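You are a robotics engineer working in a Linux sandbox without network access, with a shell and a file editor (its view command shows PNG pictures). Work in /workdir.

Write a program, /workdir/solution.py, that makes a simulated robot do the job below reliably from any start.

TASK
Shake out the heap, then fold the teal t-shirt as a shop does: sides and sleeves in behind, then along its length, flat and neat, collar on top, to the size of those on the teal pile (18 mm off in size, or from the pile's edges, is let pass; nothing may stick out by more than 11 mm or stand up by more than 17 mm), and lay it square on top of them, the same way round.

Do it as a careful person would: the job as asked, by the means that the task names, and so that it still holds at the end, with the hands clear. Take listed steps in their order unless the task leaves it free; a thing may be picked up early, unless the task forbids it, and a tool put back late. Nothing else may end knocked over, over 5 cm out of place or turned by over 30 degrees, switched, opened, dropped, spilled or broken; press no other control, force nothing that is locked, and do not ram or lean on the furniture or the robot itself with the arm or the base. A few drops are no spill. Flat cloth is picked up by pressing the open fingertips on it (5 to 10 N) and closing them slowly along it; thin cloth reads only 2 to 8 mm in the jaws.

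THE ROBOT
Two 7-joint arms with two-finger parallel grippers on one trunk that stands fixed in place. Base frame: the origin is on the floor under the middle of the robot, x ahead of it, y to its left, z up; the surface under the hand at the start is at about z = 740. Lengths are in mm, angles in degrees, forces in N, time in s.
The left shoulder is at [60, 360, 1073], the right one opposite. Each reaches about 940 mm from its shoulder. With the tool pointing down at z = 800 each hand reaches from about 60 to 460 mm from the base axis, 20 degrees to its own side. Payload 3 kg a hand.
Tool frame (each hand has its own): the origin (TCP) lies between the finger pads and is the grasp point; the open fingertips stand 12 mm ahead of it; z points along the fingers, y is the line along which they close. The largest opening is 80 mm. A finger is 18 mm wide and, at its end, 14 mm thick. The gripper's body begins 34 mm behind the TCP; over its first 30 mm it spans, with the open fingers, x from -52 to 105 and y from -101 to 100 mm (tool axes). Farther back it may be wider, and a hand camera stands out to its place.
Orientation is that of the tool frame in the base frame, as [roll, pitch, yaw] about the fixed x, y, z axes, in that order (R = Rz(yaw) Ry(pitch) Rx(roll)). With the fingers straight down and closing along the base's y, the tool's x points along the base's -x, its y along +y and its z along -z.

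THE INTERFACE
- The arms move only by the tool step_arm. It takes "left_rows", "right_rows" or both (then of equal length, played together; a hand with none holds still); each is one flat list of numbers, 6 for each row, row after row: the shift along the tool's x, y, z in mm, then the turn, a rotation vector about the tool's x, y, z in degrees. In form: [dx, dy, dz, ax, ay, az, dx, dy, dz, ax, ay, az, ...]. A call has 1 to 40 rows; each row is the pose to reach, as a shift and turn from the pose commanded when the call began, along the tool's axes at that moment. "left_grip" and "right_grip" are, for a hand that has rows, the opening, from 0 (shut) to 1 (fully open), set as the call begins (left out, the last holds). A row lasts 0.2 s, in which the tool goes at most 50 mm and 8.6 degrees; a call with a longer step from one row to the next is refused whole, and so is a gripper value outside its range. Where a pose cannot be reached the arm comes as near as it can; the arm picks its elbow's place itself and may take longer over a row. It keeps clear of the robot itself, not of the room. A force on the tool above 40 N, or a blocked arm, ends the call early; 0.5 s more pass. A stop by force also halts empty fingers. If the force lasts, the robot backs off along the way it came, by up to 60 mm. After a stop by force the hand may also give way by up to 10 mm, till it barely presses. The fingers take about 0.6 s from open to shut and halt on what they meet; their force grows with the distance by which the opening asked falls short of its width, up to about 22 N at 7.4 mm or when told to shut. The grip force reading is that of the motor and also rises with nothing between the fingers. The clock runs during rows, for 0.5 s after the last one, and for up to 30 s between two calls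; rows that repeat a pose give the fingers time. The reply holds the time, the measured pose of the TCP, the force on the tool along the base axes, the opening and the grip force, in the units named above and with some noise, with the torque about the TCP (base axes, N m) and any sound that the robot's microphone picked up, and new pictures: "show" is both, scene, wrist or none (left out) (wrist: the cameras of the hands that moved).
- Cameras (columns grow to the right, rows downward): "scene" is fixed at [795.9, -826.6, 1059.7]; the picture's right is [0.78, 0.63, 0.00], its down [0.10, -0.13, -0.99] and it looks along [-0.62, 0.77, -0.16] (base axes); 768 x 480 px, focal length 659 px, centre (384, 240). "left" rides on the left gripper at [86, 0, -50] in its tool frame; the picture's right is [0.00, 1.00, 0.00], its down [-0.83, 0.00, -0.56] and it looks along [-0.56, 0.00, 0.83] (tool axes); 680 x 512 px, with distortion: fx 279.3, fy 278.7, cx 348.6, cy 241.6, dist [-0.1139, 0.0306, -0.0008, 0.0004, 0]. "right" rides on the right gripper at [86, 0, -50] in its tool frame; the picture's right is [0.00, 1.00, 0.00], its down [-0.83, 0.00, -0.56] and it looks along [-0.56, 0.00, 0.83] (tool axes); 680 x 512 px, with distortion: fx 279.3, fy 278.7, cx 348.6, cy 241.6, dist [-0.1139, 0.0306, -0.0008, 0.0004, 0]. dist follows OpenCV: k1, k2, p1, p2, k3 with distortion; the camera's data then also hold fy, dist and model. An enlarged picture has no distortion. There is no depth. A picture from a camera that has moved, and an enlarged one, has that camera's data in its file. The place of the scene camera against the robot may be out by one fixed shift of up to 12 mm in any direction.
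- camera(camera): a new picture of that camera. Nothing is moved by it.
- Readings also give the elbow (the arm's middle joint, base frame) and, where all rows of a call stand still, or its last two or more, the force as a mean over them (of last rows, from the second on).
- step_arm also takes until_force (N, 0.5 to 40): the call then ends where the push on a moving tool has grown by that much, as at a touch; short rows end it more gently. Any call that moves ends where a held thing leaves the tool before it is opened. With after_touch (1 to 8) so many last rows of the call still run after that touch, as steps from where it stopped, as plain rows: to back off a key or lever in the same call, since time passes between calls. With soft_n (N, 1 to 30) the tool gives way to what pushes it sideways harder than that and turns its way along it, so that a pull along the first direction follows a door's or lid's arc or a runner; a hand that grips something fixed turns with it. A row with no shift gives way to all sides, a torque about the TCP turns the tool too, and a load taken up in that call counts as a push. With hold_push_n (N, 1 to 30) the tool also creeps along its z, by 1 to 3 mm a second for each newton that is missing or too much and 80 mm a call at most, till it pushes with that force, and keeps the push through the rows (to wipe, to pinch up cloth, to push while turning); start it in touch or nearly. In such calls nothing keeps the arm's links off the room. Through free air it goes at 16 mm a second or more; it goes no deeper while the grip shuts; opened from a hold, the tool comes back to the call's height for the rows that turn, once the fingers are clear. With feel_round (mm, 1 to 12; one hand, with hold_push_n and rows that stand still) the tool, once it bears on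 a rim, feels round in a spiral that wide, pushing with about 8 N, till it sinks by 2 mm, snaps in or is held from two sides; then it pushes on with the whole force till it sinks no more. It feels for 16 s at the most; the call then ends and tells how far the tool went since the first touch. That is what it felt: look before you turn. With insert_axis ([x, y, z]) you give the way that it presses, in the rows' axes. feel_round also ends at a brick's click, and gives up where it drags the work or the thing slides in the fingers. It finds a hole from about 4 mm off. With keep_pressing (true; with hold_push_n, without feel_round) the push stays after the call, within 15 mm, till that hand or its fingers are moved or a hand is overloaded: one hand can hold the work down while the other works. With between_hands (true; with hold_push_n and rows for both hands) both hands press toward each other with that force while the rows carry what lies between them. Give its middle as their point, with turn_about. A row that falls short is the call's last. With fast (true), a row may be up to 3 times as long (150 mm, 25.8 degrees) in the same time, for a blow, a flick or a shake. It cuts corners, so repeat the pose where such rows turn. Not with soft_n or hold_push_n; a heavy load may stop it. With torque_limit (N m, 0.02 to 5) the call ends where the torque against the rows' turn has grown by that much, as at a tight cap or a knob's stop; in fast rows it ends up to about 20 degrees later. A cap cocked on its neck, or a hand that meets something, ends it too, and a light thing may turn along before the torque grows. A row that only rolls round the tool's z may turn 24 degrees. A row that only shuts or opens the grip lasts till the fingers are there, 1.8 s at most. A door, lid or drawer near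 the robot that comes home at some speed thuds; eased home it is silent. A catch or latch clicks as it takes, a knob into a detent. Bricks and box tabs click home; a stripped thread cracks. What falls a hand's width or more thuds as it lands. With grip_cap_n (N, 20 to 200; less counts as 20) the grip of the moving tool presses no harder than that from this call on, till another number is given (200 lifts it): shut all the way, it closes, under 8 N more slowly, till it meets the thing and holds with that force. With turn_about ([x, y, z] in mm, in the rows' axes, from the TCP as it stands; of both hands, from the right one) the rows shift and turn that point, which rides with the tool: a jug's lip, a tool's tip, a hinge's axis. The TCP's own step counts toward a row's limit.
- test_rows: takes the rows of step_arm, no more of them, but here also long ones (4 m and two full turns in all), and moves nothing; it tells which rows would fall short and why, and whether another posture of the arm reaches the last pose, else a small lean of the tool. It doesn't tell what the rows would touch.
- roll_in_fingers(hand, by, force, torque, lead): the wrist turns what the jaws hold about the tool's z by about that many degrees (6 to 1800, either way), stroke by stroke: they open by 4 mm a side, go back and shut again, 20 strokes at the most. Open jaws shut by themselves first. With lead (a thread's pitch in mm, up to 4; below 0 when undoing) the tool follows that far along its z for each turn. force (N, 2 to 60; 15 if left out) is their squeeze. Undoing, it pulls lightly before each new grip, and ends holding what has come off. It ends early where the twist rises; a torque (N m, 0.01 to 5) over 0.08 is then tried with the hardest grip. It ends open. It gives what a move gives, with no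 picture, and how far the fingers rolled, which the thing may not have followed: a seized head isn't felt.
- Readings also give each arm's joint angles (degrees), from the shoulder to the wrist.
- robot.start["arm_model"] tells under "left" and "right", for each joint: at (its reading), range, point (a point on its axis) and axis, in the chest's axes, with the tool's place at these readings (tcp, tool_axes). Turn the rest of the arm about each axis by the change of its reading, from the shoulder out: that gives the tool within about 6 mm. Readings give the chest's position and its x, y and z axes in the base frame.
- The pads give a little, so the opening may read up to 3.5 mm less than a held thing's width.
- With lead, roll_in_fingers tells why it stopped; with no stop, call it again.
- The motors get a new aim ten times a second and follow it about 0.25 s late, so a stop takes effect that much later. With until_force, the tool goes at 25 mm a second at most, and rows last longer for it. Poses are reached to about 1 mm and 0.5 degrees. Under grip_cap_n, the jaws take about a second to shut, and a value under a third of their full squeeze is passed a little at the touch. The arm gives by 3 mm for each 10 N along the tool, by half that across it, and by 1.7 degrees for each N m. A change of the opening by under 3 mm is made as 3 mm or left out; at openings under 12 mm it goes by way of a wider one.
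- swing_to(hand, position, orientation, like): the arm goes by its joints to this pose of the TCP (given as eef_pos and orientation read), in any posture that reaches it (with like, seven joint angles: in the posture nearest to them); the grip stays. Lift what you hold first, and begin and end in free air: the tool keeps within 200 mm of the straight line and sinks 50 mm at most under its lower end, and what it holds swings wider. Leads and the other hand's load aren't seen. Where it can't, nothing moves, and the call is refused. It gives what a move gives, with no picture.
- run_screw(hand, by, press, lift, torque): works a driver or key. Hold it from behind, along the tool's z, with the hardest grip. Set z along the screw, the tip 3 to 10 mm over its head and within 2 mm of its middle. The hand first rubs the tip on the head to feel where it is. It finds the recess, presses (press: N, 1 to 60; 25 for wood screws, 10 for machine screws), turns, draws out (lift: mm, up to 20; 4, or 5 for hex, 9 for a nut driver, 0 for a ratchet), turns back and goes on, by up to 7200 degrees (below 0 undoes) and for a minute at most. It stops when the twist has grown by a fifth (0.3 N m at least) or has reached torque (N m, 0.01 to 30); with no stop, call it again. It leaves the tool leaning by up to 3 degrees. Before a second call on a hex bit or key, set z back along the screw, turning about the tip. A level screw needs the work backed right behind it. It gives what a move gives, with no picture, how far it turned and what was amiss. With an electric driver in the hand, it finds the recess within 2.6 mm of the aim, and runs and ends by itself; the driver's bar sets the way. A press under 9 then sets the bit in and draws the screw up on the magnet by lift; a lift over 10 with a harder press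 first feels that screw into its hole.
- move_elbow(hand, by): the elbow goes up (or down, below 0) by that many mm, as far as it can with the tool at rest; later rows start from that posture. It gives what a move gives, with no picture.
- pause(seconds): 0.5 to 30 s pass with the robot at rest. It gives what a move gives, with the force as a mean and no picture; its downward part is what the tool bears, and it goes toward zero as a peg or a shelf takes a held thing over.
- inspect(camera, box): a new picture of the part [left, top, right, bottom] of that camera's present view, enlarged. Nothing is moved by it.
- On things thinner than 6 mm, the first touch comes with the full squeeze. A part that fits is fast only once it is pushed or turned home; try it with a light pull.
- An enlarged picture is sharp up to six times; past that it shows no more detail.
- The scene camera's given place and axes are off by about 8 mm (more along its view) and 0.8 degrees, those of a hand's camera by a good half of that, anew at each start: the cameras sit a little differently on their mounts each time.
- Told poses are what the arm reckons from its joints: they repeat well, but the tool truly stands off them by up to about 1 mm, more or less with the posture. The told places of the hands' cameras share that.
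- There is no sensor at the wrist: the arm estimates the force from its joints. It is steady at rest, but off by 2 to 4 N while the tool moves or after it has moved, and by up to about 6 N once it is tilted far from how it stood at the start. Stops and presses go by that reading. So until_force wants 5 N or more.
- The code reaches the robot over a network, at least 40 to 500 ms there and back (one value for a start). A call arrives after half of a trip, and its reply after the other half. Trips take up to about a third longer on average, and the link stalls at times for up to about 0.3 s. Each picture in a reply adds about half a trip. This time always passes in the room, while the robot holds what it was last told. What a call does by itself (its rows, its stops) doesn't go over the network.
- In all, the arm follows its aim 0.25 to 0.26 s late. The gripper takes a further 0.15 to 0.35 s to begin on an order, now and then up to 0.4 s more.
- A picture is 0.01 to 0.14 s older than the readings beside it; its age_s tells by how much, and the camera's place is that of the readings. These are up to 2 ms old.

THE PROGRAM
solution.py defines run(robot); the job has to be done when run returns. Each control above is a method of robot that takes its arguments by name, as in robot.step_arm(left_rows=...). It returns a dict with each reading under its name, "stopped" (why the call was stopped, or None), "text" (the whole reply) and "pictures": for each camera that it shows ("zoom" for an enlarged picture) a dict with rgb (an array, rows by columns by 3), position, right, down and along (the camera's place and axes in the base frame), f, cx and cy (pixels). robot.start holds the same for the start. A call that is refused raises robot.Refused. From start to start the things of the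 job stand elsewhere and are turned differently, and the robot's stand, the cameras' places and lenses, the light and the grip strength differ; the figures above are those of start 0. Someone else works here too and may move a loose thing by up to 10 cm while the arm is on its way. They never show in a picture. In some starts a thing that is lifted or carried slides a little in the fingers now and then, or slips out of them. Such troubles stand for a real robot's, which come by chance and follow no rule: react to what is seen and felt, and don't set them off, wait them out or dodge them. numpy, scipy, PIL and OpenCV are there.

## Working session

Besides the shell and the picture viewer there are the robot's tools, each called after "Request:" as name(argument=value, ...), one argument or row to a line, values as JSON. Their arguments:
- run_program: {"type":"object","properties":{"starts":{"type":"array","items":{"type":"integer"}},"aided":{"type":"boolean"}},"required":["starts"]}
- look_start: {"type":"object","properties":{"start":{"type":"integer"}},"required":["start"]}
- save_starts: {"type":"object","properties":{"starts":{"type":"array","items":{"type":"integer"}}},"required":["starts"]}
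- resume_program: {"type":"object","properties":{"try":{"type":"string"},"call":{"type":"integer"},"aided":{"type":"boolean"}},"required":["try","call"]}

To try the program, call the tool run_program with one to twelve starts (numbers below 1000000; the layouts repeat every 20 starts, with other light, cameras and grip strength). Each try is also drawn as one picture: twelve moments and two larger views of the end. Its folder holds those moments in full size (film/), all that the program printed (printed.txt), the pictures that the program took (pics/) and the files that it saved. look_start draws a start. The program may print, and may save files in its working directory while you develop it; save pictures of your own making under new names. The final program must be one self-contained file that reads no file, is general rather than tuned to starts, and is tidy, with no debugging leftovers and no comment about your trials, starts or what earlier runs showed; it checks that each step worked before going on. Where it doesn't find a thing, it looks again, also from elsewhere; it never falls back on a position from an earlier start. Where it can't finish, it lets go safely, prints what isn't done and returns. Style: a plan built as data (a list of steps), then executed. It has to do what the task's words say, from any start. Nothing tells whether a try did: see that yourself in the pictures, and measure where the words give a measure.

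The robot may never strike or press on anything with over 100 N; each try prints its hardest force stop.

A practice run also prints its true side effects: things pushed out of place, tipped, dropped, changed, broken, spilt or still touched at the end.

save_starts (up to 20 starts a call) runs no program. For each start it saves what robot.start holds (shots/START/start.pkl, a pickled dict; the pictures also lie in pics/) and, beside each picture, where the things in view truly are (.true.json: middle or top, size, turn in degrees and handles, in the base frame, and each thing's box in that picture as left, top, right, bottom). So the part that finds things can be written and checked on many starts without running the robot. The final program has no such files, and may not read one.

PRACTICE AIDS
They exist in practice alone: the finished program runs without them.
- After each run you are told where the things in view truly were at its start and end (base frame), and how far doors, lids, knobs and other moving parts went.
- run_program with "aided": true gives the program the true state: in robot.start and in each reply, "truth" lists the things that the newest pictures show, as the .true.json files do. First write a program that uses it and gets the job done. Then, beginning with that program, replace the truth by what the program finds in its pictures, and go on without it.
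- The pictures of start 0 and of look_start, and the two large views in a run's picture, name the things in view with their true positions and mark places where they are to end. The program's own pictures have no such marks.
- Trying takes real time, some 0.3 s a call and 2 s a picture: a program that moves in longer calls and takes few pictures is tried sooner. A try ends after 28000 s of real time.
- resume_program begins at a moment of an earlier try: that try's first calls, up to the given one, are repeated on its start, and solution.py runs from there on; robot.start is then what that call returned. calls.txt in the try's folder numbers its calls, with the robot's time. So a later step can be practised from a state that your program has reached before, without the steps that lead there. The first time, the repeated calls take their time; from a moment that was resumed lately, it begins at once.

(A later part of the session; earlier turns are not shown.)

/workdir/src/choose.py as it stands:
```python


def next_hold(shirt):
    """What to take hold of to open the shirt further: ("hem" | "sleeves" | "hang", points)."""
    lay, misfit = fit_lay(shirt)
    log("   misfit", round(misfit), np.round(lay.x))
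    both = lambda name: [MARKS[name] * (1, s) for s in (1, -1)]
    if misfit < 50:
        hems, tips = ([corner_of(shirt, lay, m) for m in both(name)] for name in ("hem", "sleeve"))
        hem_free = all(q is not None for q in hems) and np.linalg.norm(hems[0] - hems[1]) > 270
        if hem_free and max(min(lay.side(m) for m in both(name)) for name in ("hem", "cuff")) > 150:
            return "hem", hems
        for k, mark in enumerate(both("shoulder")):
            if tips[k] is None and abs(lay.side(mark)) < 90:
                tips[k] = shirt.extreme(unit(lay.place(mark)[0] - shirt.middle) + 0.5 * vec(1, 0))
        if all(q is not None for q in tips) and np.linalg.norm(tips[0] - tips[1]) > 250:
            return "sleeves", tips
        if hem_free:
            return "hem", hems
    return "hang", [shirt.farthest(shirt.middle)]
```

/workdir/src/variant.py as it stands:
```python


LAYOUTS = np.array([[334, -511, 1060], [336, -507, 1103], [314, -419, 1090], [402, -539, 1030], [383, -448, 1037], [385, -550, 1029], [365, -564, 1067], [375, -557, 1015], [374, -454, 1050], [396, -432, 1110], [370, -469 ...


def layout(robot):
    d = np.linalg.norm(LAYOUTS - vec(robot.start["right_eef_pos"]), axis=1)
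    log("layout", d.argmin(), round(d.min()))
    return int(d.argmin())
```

View /workdir/runs/013_start4/film.png

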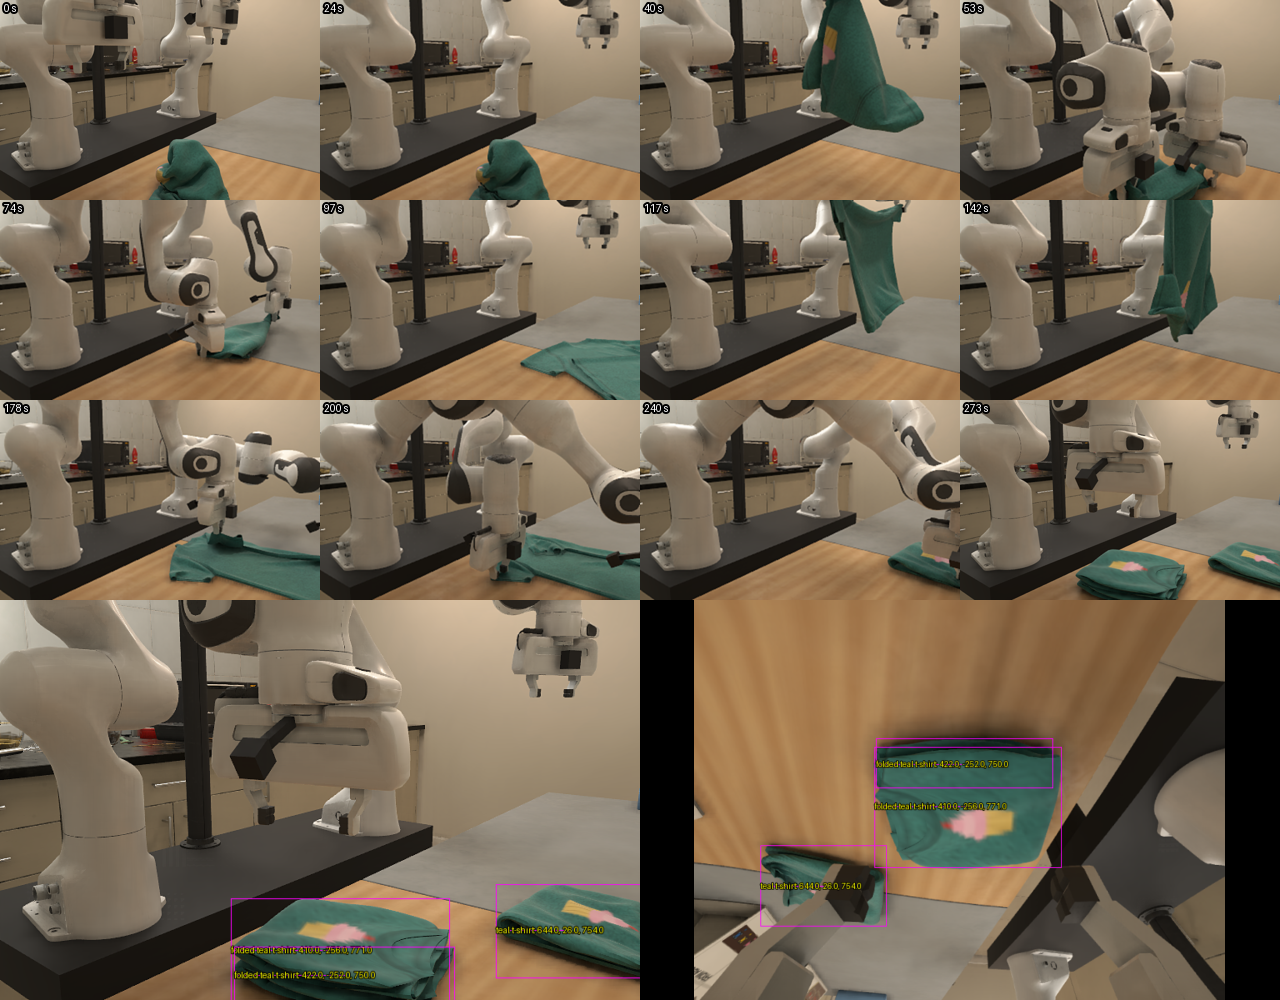

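```bash
cd /workdir && for k in 6 11; do ls runs/013_start$k/pics | grep png | tail -22 | tr '\n' ' '; echo; sed -n '/^PACKET/,$p' runs/013_start$k/log.txt | grep -v "truth" | cut -c1-170 | head -42; done
```

```text
127_right.png 137_right.png 143_left.png 143_right.png 148_zoom.png 150_right.png 156_left.png 156_right.png 160_zoom.png 163_right.png 167_left.png 167_right.png 171_zoom.png 173_right.png 178_scene.png 179_right.png 182_right.png 183_zoom.png 185_zoom.png 195_right.png 196_zoom.png 198_zoom.png 
PACKET [702.  28.] -3.5 203 196
#139 hover t=384.2 wall=1980 stop=None
   r p=[613.7, 33.3, 772.0] err=0.3/0.2 F=[0.1, 0.9, 0.8] w=43.0 q=[14, 50, 24, 96, -37, 37, -27]
   T [[776, 47, 750], [768, 10, 752], [678, 54, 745], [726, -15, 761], [763, 14, 768]] 0.23 796.0
#140 touch t=385.7 wall=1988 stop=None
   r p=[614.1, 33.6, 759.4] err=5.6/0.1 F=[0.1, 0.2, 2.5] w=43.0 q=[14, 51, 24, 96, -38, 36, -27]
   T [[776, 47, 750], [768, 10, 752], [678, 54, 745], [726, -14, 761], [763, 14, 768]] 0.23 796.0
#141 shut t=388.0 wall=2002 stop=None
   r p=[635.8, 32.1, 758.2] err=1.2/0.4 F=[-1.6, 0.6, 4.3] w=4.2 q=[14, 54, 24, 91, -37, 38, -30]
   T [[781, 51, 751], [774, 8, 750], [690, 55, 750], [732, -15, 761], [766, 16, 772]] 0.22 798.0
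inset 35.98604303831341
#142 raise t=390.9 wall=2019 stop=None
   r p=[766.6, 22.8, 930.7] err=78.2/0.2 F=[0.0, 0.0, 0.7] w=4.2 q=[21, 71, 26, 28, -25, 84, -53]
   T [[806, 51, 761], [789, 16, 763], [779, 48, 856], [767, -9, 800], [825, 6, 742]] 0.11 939.0
#143 carry t=397.0 wall=2047 stop=None
   r p=[708.3, -657.2, 1005.3] err=1.2/0.2 F=[-0.3, 1.4, -1.1] w=4.2 q=[-42, 35, 23, 81, -14, 67, -110]
   T [[720, -595, 772], [715, -666, 742], [721, -627, 915], [718, -688, 853], [766, -675, 803]] 0.1 1014.0
#144 lay t=400.9 wall=2073 stop=None
   r p=[495.0, -670.9, 809.3] err=0.6/0.2 F=[2.2, 1.3, 1.5] w=4.2 q=[-60, 26, 22, 132, -16, 20, -119]
   T [[705, -586, 798], [717, -653, 777], [566, -625, 809], [632, -682, 811], [690, -665, 799]] 0.21 855.0
#145 release t=403.9 wall=2094 stop=None
   r p=[444.4, -673.9, 878.8] err=1.0/0.3 F=[-0.1, 0.1, -0.1] w=49.9 q=[-73, 11, 32, 141, -4, 25, -132]
   T [[705, -584, 794], [717, -653, 775], [569, -623, 808], [634, -681, 811], [690, -667, 798]] 0.21 854.0
#146 laid look t=407.9 wall=2106 stop=None
   r p=[612.7, -667.3, 1100.0] err=0.4/0.3 F=[0.2, 0.6, 0.0] w=80.0 q=[-43, 34, 26, 66, -22, 106, -19]
   T [[705, -584, 794], [717, -653, 775], [569, -623, 808], [634, -681, 811], [690, -667, 798]] 0.21 854.0
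PILE laid [ 582.3 -664.5] 7.9 256 191 [([564.0, -666.0, 771.0], 4.0, 0), ([575.0, -658.0, 750.0], 2.0, 0)]
#149 side view t=414.8 wall=2116 stop=None
   r p=[563.6, -307.4, 865.5] err=0.9/0.2 F=[-1.9, 0.6, 2.3] w=80.0 q=[94, 77, -74, 124, 31, 56, 89]
   T [[705, -584, 794], [717, -653, 775], [569, -623, 808], [634, -681, 811], [690, -667, 798]] 0.21 854.0
#151 up t=418.8 wall=2121 stop=None
   r p=[563.2, -306.5, 1049.9] err=0.5/0.3 F=[0.2, 0.6, 0.1] w=80.0 q=[112, 18, -110, 128, 20, 60, -9]
   T [[705, -584, 794], [717, -653, 775], [569, -623, 808], [634, -681, 811], [690, -667, 798]] 0.21 854.0
#152 stroke t=425.4 wall=2140 stop=None
   r p=[435.9, -735.3, 869.6] err=1.2/0.4 F=[-0.4, -0.4, 0.3] w=24.2 q=[84, -25, -131, 130, -31, 38, -27]
   T [[705, -584, 794], [717, -653, 775], [569, -623, 808], [634, -681, 811], [689, -667, 798]] 0.22 854.0
#153 stroke t=429.6 wall=2161 stop=None
   r p=[429.1, -615.8, 870.0] err=0.7/0.1 F=[0.2, 0.3, 0.5] w=24.2 q=[80, -12, -118, 146, -22, 30, -22]
   T [[704, -586, 797], [714, -654, 780], [564, -617, 805], [611, -664, 815], [641, -676, 814]] 0.21 851.0
#154 stroke t=433.8 wall=2186 stop=None
   r p=[689.0, -597.7, 870.9] err=1.5/0.1 F=[0.4, 0.6, -0.9] w=24.2 q=[123, -45, -137, 96, -37, 54, -3]
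   T [[707, -581, 747], [717, -672, 754], [594, -613, 803], [632, -669, 810], [662, -685, 807]] 0.21 844.0
077_right.png 088_right.png 094_left.png 094_right.png 099_zoom.png 101_right.png 107_left.png 107_right.png 112_zoom.png 116_right.png 121_left.png 121_right.png 125_zoom.png 127_right.png 132_scene.png 133_right.png 136_right.png 137_zoom.png 140_zoom.png 148_right.png 149_zoom.png 151_zoom.png 
PACKET [425.  46.] 176.5 239 210
#98 hover t=269.1 wall=1609 stop=None
   r p=[540.1, 40.3, 772.3] err=1.3/0.3 F=[-0.4, -0.5, -0.3] w=27.2 q=[20, 43, 19, 104, -14, 40, -39]
   T [[308, 84, 750], [324, 7, 753], [379, 43, 750], [416, -14, 745], [315, 66, 742]] 0.28 783.0
#99 touch t=270.5 wall=1618 stop=None
   r p=[539.2, 38.8, 755.6] err=9.5/0.3 F=[0.9, -1.1, 2.2] w=27.2 q=[21, 45, 19, 104, -15, 38, -39]
   T [[308, 84, 750], [324, 7, 753], [379, 43, 750], [416, -13, 745], [315, 66, 742]] 0.28 783.0
#100 shut t=271.9 wall=1628 stop=None
   r p=[526.7, 39.7, 756.4] err=1.3/0.4 F=[2.0, -1.0, 3.2] w=3.6 q=[22, 44, 19, 106, -16, 37, -38]
   T [[310, 85, 750], [325, 6, 753], [380, 42, 750], [418, -13, 745], [317, 66, 742]] 0.27 783.0
inset 17.76487000335736
#101 raise t=275.9 wall=1653 stop=None
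   r p=[385.3, 47.5, 1055.6] err=3.8/0.2 F=[0.2, -1.8, -0.9] w=3.6 q=[22, -4, 28, 125, 2, 59, -37]
   T [[342, 81, 772], [339, -11, 797], [388, -20, 790], [399, 21, 883], [357, 48, 816]] 0.11 1057.0
#102 carry t=282.7 wall=1688 stop=None
   r p=[635.6, -730.8, 1056.8] err=2.0/0.4 F=[0.3, -0.1, -0.5] w=3.6 q=[-18, 26, -18, 86, 9, 69, -109]
   T [[608, -696, 770], [587, -781, 796], [612, -811, 791], [642, -763, 883], [612, -725, 817]] 0.11 1058.0
#103 lay t=287.3 wall=1720 stop=None
   r p=[382.1, -645.1, 808.7] err=0.4/0.3 F=[-1.9, 1.1, -1.2] w=3.6 q=[-64, 19, 32, 147, 84, -5, -190]
   T [[618, -680, 770], [578, -789, 757], [591, -803, 758], [525, -731, 820], [593, -722, 780]] 0.24 835.0
#104 release t=290.4 wall=1735 stop=None
   r p=[382.3, -644.9, 878.3] err=0.6/0.1 F=[-0.1, -0.9, -0.5] w=50.1 q=[-51, 1, 15, 157, 47, 7, -152]
   T [[618, -679, 769], [577, -789, 756], [590, -802, 755], [527, -732, 820], [594, -723, 779]] 0.24 835.0
#105 laid look t=294.0 wall=1737 stop=None
   r p=[529.8, -678.8, 1099.8] err=0.6/0.3 F=[0.3, 0.7, -0.6] w=80.0 q=[-57, 19, 33, 90, -20, 97, -22]
   T [[618, -679, 769], [577, -789, 756], [590, -802, 755], [527, -732, 820], [594, -723, 779]] 0.24 835.0
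#108 side view t=298.7 wall=1742 stop=None
   r p=[480.3, -318.2, 865.2] err=0.3/0.2 F=[0.8, -1.6, -1.0] w=80.0 q=[-79, -55, 108, 142, 9, 46, 108]
   T [[618, -679, 769], [577, -789, 756], [590, -802, 755], [527, -732, 820], [594, -723, 779]] 0.24 835.0
#110 up t=302.6 wall=1746 stop=None
   r p=[480.4, -318.7, 1049.8] err=0.3/0.2 F=[0.6, 0.6, 0.3] w=80.0 q=[-31, -25, 35, 143, 16, 59, -8]
   T [[618, -679, 769], [577, -789, 756], [590, -802, 755], [527, -732, 820], [594, -723, 779]] 0.24 835.0
#111 stroke t=309.1 wall=1759 stop=None
   r p=[338.0, -693.6, 870.5] err=0.5/0.1 F=[-0.2, -0.2, 0.0] w=23.5 q=[-64, 3, 13, 150, -2, 27, -30]
   T [[618, -679, 769], [578, -789, 756], [589, -805, 757], [526, -733, 819], [594, -723, 779]] 0.24 834.0
#112 stroke t=313.3 wall=1773 stop=None
   r p=[376.2, -580.1, 869.2] err=0.8/0.1 F=[-1.0, -0.8, -0.3] w=23.5 q=[-56, -3, 22, 159, 3, 24, -19]
   T [[617, -675, 772], [578, -789, 757], [590, -805, 759], [520, -730, 816], [579, -702, 783]] 0.25 834.0
#113 stroke t=317.5 wall=1789 stop=None
   r p=[622.3, -663.6, 870.1] err=0.5/0.1 F=[0.8, -1.7, -0.8] w=23.5 q=[-47, 32, 20, 107, -15, 44, 0]
   T [[617, -683, 746], [580, -788, 754], [579, -810, 741], [542, -739, 815], [583, -707, 784]] 0.25 831.0
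#114 stroke t=321.7 wall=1805 stop=None
```

```bash
cd /workdir && ls && ls src runs | head -120 && wc -l src/*.py && cat build.sh
```

```text
build.sh
pics
runs
shots
solution.py
src
start0
tmp
runs:
002_start1
003_start0
004_start5
004_start6
005_start14
005_start15
005_start2
005_start5
005_start6
005_start9
006_start20
006_start21
006_start22
006_start23
006_start24
006_start25
006_start26
006_start27
006_start28
006_start29
006_start30
006_start31
007_start0
007_start13
007_start16
007_start17
007_start3
007_start8
008_start0
009_start0
009_start1
009_start10
009_start11
009_start2
009_start3
009_start4
009_start5
009_start6
009_start7
009_start8
009_start9
010_start10
011_start5
012_start0
012_start1
012_start10
012_start11
012_start2
012_start3
012_start4
012_start5
012_start6
012_start7
012_start8
012_start9
013_start0
013_start1
013_start10
013_start11
013_start2
013_start3
013_start4
013_start5
013_start6
013_start7
013_start8
013_start9

src:
cal.py
choose.py
e1.py
e2.py
e3.py
e4.py
e5.py
e6.py
e7.py
e8.py
e9.py
fit.py
kin.py
lib.py
mock.py
mont.py
offl.py
strip.py
variant.py
view.py
vis.py
   72 src/cal.py
   20 src/choose.py
   18 src/e1.py
   31 src/e2.py
   86 src/e3.py
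   14 src/e4.py
  357 src/e5.py
   24 src/e6.py
    9 src/e7.py
   85 src/e8.py
  489 src/e9.py
  103 src/fit.py
   35 src/kin.py
  186 src/lib.py
  115 src/mock.py
   15 src/mont.py
   19 src/offl.py
   18 src/strip.py
    9 src/variant.py
   29 src/view.py
  189 src/vis.py
 1923 total
#!/bin/sh
cd /workdir && cat src/lib.py src/vis.py src/cal.py src/fit.py src/choose.py src/variant.py src/$1.py > solution.py
```

```bash
cd /workdir && cat src/lib.py
```

```text
import time, json
import numpy as np
import cv2
from scipy import ndimage as ndi
from scipy.spatial.transform import Rotation as Rot

HANDS = ("left", "right")
SIDE = {"left": 1, "right": -1}
SHOULDER = {h: np.array([60.0, 360.0 * SIDE[h]]) for h in HANDS}
TABLE = 740.0
T0 = time.time()


def log(*a):
    with open("log.txt", "a") as f:
        print(*a, file=f)


def vec(*a):
    return np.array(a if len(a) > 1 else a[0], float)


def unit(v):
    v = np.asarray(v, float)
    return v / np.linalg.norm(v)


def rot(axis, deg):
    return Rot.from_rotvec(np.radians(deg) * unit(axis)).as_matrix()


def wrap(a, centre=0.0, period=360.0):
    return (a - centre + period / 2) % period - period / 2 + centre


def heading(v):
    return float(np.degrees(np.arctan2(v[1], v[0])))


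def other(h):
    return "left" if h == "right" else "right"


def at(xy, z):
    return vec(xy[0], xy[1], z)


DOWN = np.diag([-1.0, 1.0, -1.0])


def down(yaw=0.0, pitch=0.0, roll=0.0):
    return rot((0, 0, 1), yaw) @ rot((0, 1, 0), -pitch) @ rot((1, 0, 0), roll) @ DOWN


def lean(R, toward, deg):
    """Lean the fingertips toward a level direction."""
    return rot(np.cross((toward[0], toward[1], 0), (0, 0, 1)), deg) @ R if deg else R


def yaw_of(h, p, R):
    z = R[:, 2]
    ax = np.cross(z, (0, 0, -1))
    if np.linalg.norm(ax) > 1e-6:
        R = rot(ax, np.degrees(np.arccos(np.clip(-z[2], -1, 1)))) @ R
    return wrap(heading(-R[:, 0]), easy_yaw(h, p))


def easy_yaw(h, p):
    """The middle of the wrist's range with the hand at p."""
    return heading(vec(p)[:2] - SHOULDER[h]) - 45 * SIDE[h]


def in_reach(h, p):
    return 335 < np.linalg.norm(vec(p)[:2] - SHOULDER[h]) < 800


class Trouble(Exception):
    """A step did not come out as it should.""" 


class Arms:
    def __init__(self, robot):
        self.robot = robot
        self.last = robot.start
        self.cmd = {h: self.pose(h) for h in HANDS}
        self.truth = self.boxes = None
        self.mounts = {h: np.zeros(6) for h in HANDS}
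        self.n = 0

    def pose(self, h):
        return (vec(self.last[h + "_eef_pos"]),
                Rot.from_euler("xyz", self.last[h + "_orientation"], degrees=True).as_matrix())

    def note(self, r):
        self.n += 1
        for t in (r.get("truth") or []):
            if t.get("name") == "teal t-shirt":
                self.truth = t
        boxes = [(t["centre"], t["yaw"] + 90, t["tilt"]) for t in (r.get("truth") or []) if t.get("name", "").startswith("folded")]
        if boxes:
            self.boxes = boxes

    def picture(self, cam):
        r = self.robot.camera(camera=cam)
        self.note(r)
        return remount(r["pictures"][cam], self.mounts[cam])

    def rows(self, h, poses):
        p0, R0 = self.cmd[h]
        out = []
        for p, R in poses:
            out += list(R0.T @ (p - p0)) + list(Rot.from_matrix(R0.T @ R).as_rotvec(degrees=True))
        return [round(float(x), 2) for x in out]

    def sync(self, h, aim, exact):
        p, R = self.pose(h)
        w = Rot.from_matrix(aim[1].T @ R).as_rotvec()
        force = vec(self.last[h + "_force"])
        p = p - 0.2 * force * (np.linalg.norm(force) > 4)
        if np.linalg.norm(w) > np.radians(2):
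            self.cmd[h] = (p, R)
        else:
            gain = 0.6 if exact and np.linalg.norm(p - aim[0]) < 5 else 1.0
            self.cmd[h] = (aim[0] + gain * (p - aim[0]), aim[1] @ Rot.from_rotvec(0.25 * w).as_matrix())

    def play(self, paths, grip=None, tag="", may_stop=False, **kw):
        n = len(next(iter(paths.values())))
        size = int(np.ceil(n / np.ceil(n / 40)))
        for i in range(0, n, size):
            args = {h + "_rows": self.rows(h, p[i:i + size]) for h, p in paths.items()}
            for h, g in (grip or {}).items():
                args[h + "_grip"] = g
            r = self.last = self.robot.step_arm(**args, **kw)
            self.note(r)
            s = f"#{self.n} {tag} t={r['time']:.1f} wall={time.time() - T0:.0f} stop={r['stopped']}"
            for h in paths:
                aim = paths[h][i:i + size][-1]
                self.sync(h, aim, not r["stopped"] and "hold_push_n" not in kw)
                p, R = self.pose(h)
                s += (f"\n   {h[0]} p={r[h + '_eef_pos']} err={np.linalg.norm(p - aim[0]):.1f}/{np.degrees(Rot.from_matrix(R.T @ aim[1]).magnitude()):.1f} F={r[h + '_force']} w={r[h + '_gripper_width']} q={[round(x) for x in r[h + '_joint angles']]}")
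            extra = [l for l in r["text"].split("\n") if not l.startswith(("time", "left", "right", "chest"))]
            log(s, *extra)
            if self.truth:
                log("   T", [[round(x) for x in c] for c in self.truth["own_corners"] + [self.truth["neck"]]], self.truth["lies_open"], self.truth["top_z"])
            if r["stopped"]:
                if may_stop or "until_force" in kw:
                    break
                raise Trouble(r["stopped"])
            for h in paths:
                if np.linalg.norm(self.pose(h)[0][:2] - paths[h][i:i + size][-1][0][:2]) > 25:
                    raise Trouble(f"the {h} hand did not get there")
        return self.last

    def path(self, goals, step=45.0, turn=8.0, hold=0):
        goals = {h: g if isinstance(g, list) else [g] for h, g in goals.items()}
        cur = {h: self.cmd[h] for h in goals}
        paths = {h: [] for h in goals}
        for k in range(max(len(g) for g in goals.values())):
            seg = {}
            n = 1
            for h, g in goals.items():
                p, R = g[min(k, len(g) - 1)]
                p = cur[h][0] if p is None else vec(p)
                R = cur[h][1] if R is None else R
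                y0, y1 = yaw_of(h, *cur[h]), yaw_of(h, p, R)
                t0 = Rot.from_matrix(cur[h][1] @ down(y0).T).as_rotvec()
                t1 = Rot.from_matrix(R @ down(y1).T).as_rotvec()
                angle = np.hypot(y1 - y0, np.degrees(np.linalg.norm(t1 - t0)))
                if abs(y1 - y0) > 1:
                    angle *= 1.0 + 0.25 * min(1.0, max(np.linalg.norm(t0), np.linalg.norm(t1)))
                n = max(n, int(np.ceil(np.linalg.norm(p - cur[h][0]) / step)), int(np.ceil(angle / turn)))
                seg[h] = (p, R, y0, y1, t0, t1)
            for h, (p, R, y0, y1, t0, t1) in seg.items():
                p0 = cur[h][0]
                for s in np.arange(1, n + 1) / n:
                    paths[h].append((p0 + (p - p0) * s, Rot.from_rotvec(t0 + (t1 - t0) * s).as_matrix() @ down(y0 + (y1 - y0) * s)))
                cur[h] = (p, R)
        for h in paths:
            paths[h] += [paths[h][-1]] * hold
        return paths

    def move(self, goals, step=45.0, turn=8.0, hold=0, **kw):
        return self.play(self.path(goals, step, turn, hold), **kw)

    def width(self, h):
        return self.last[h + "_gripper_width"]
```

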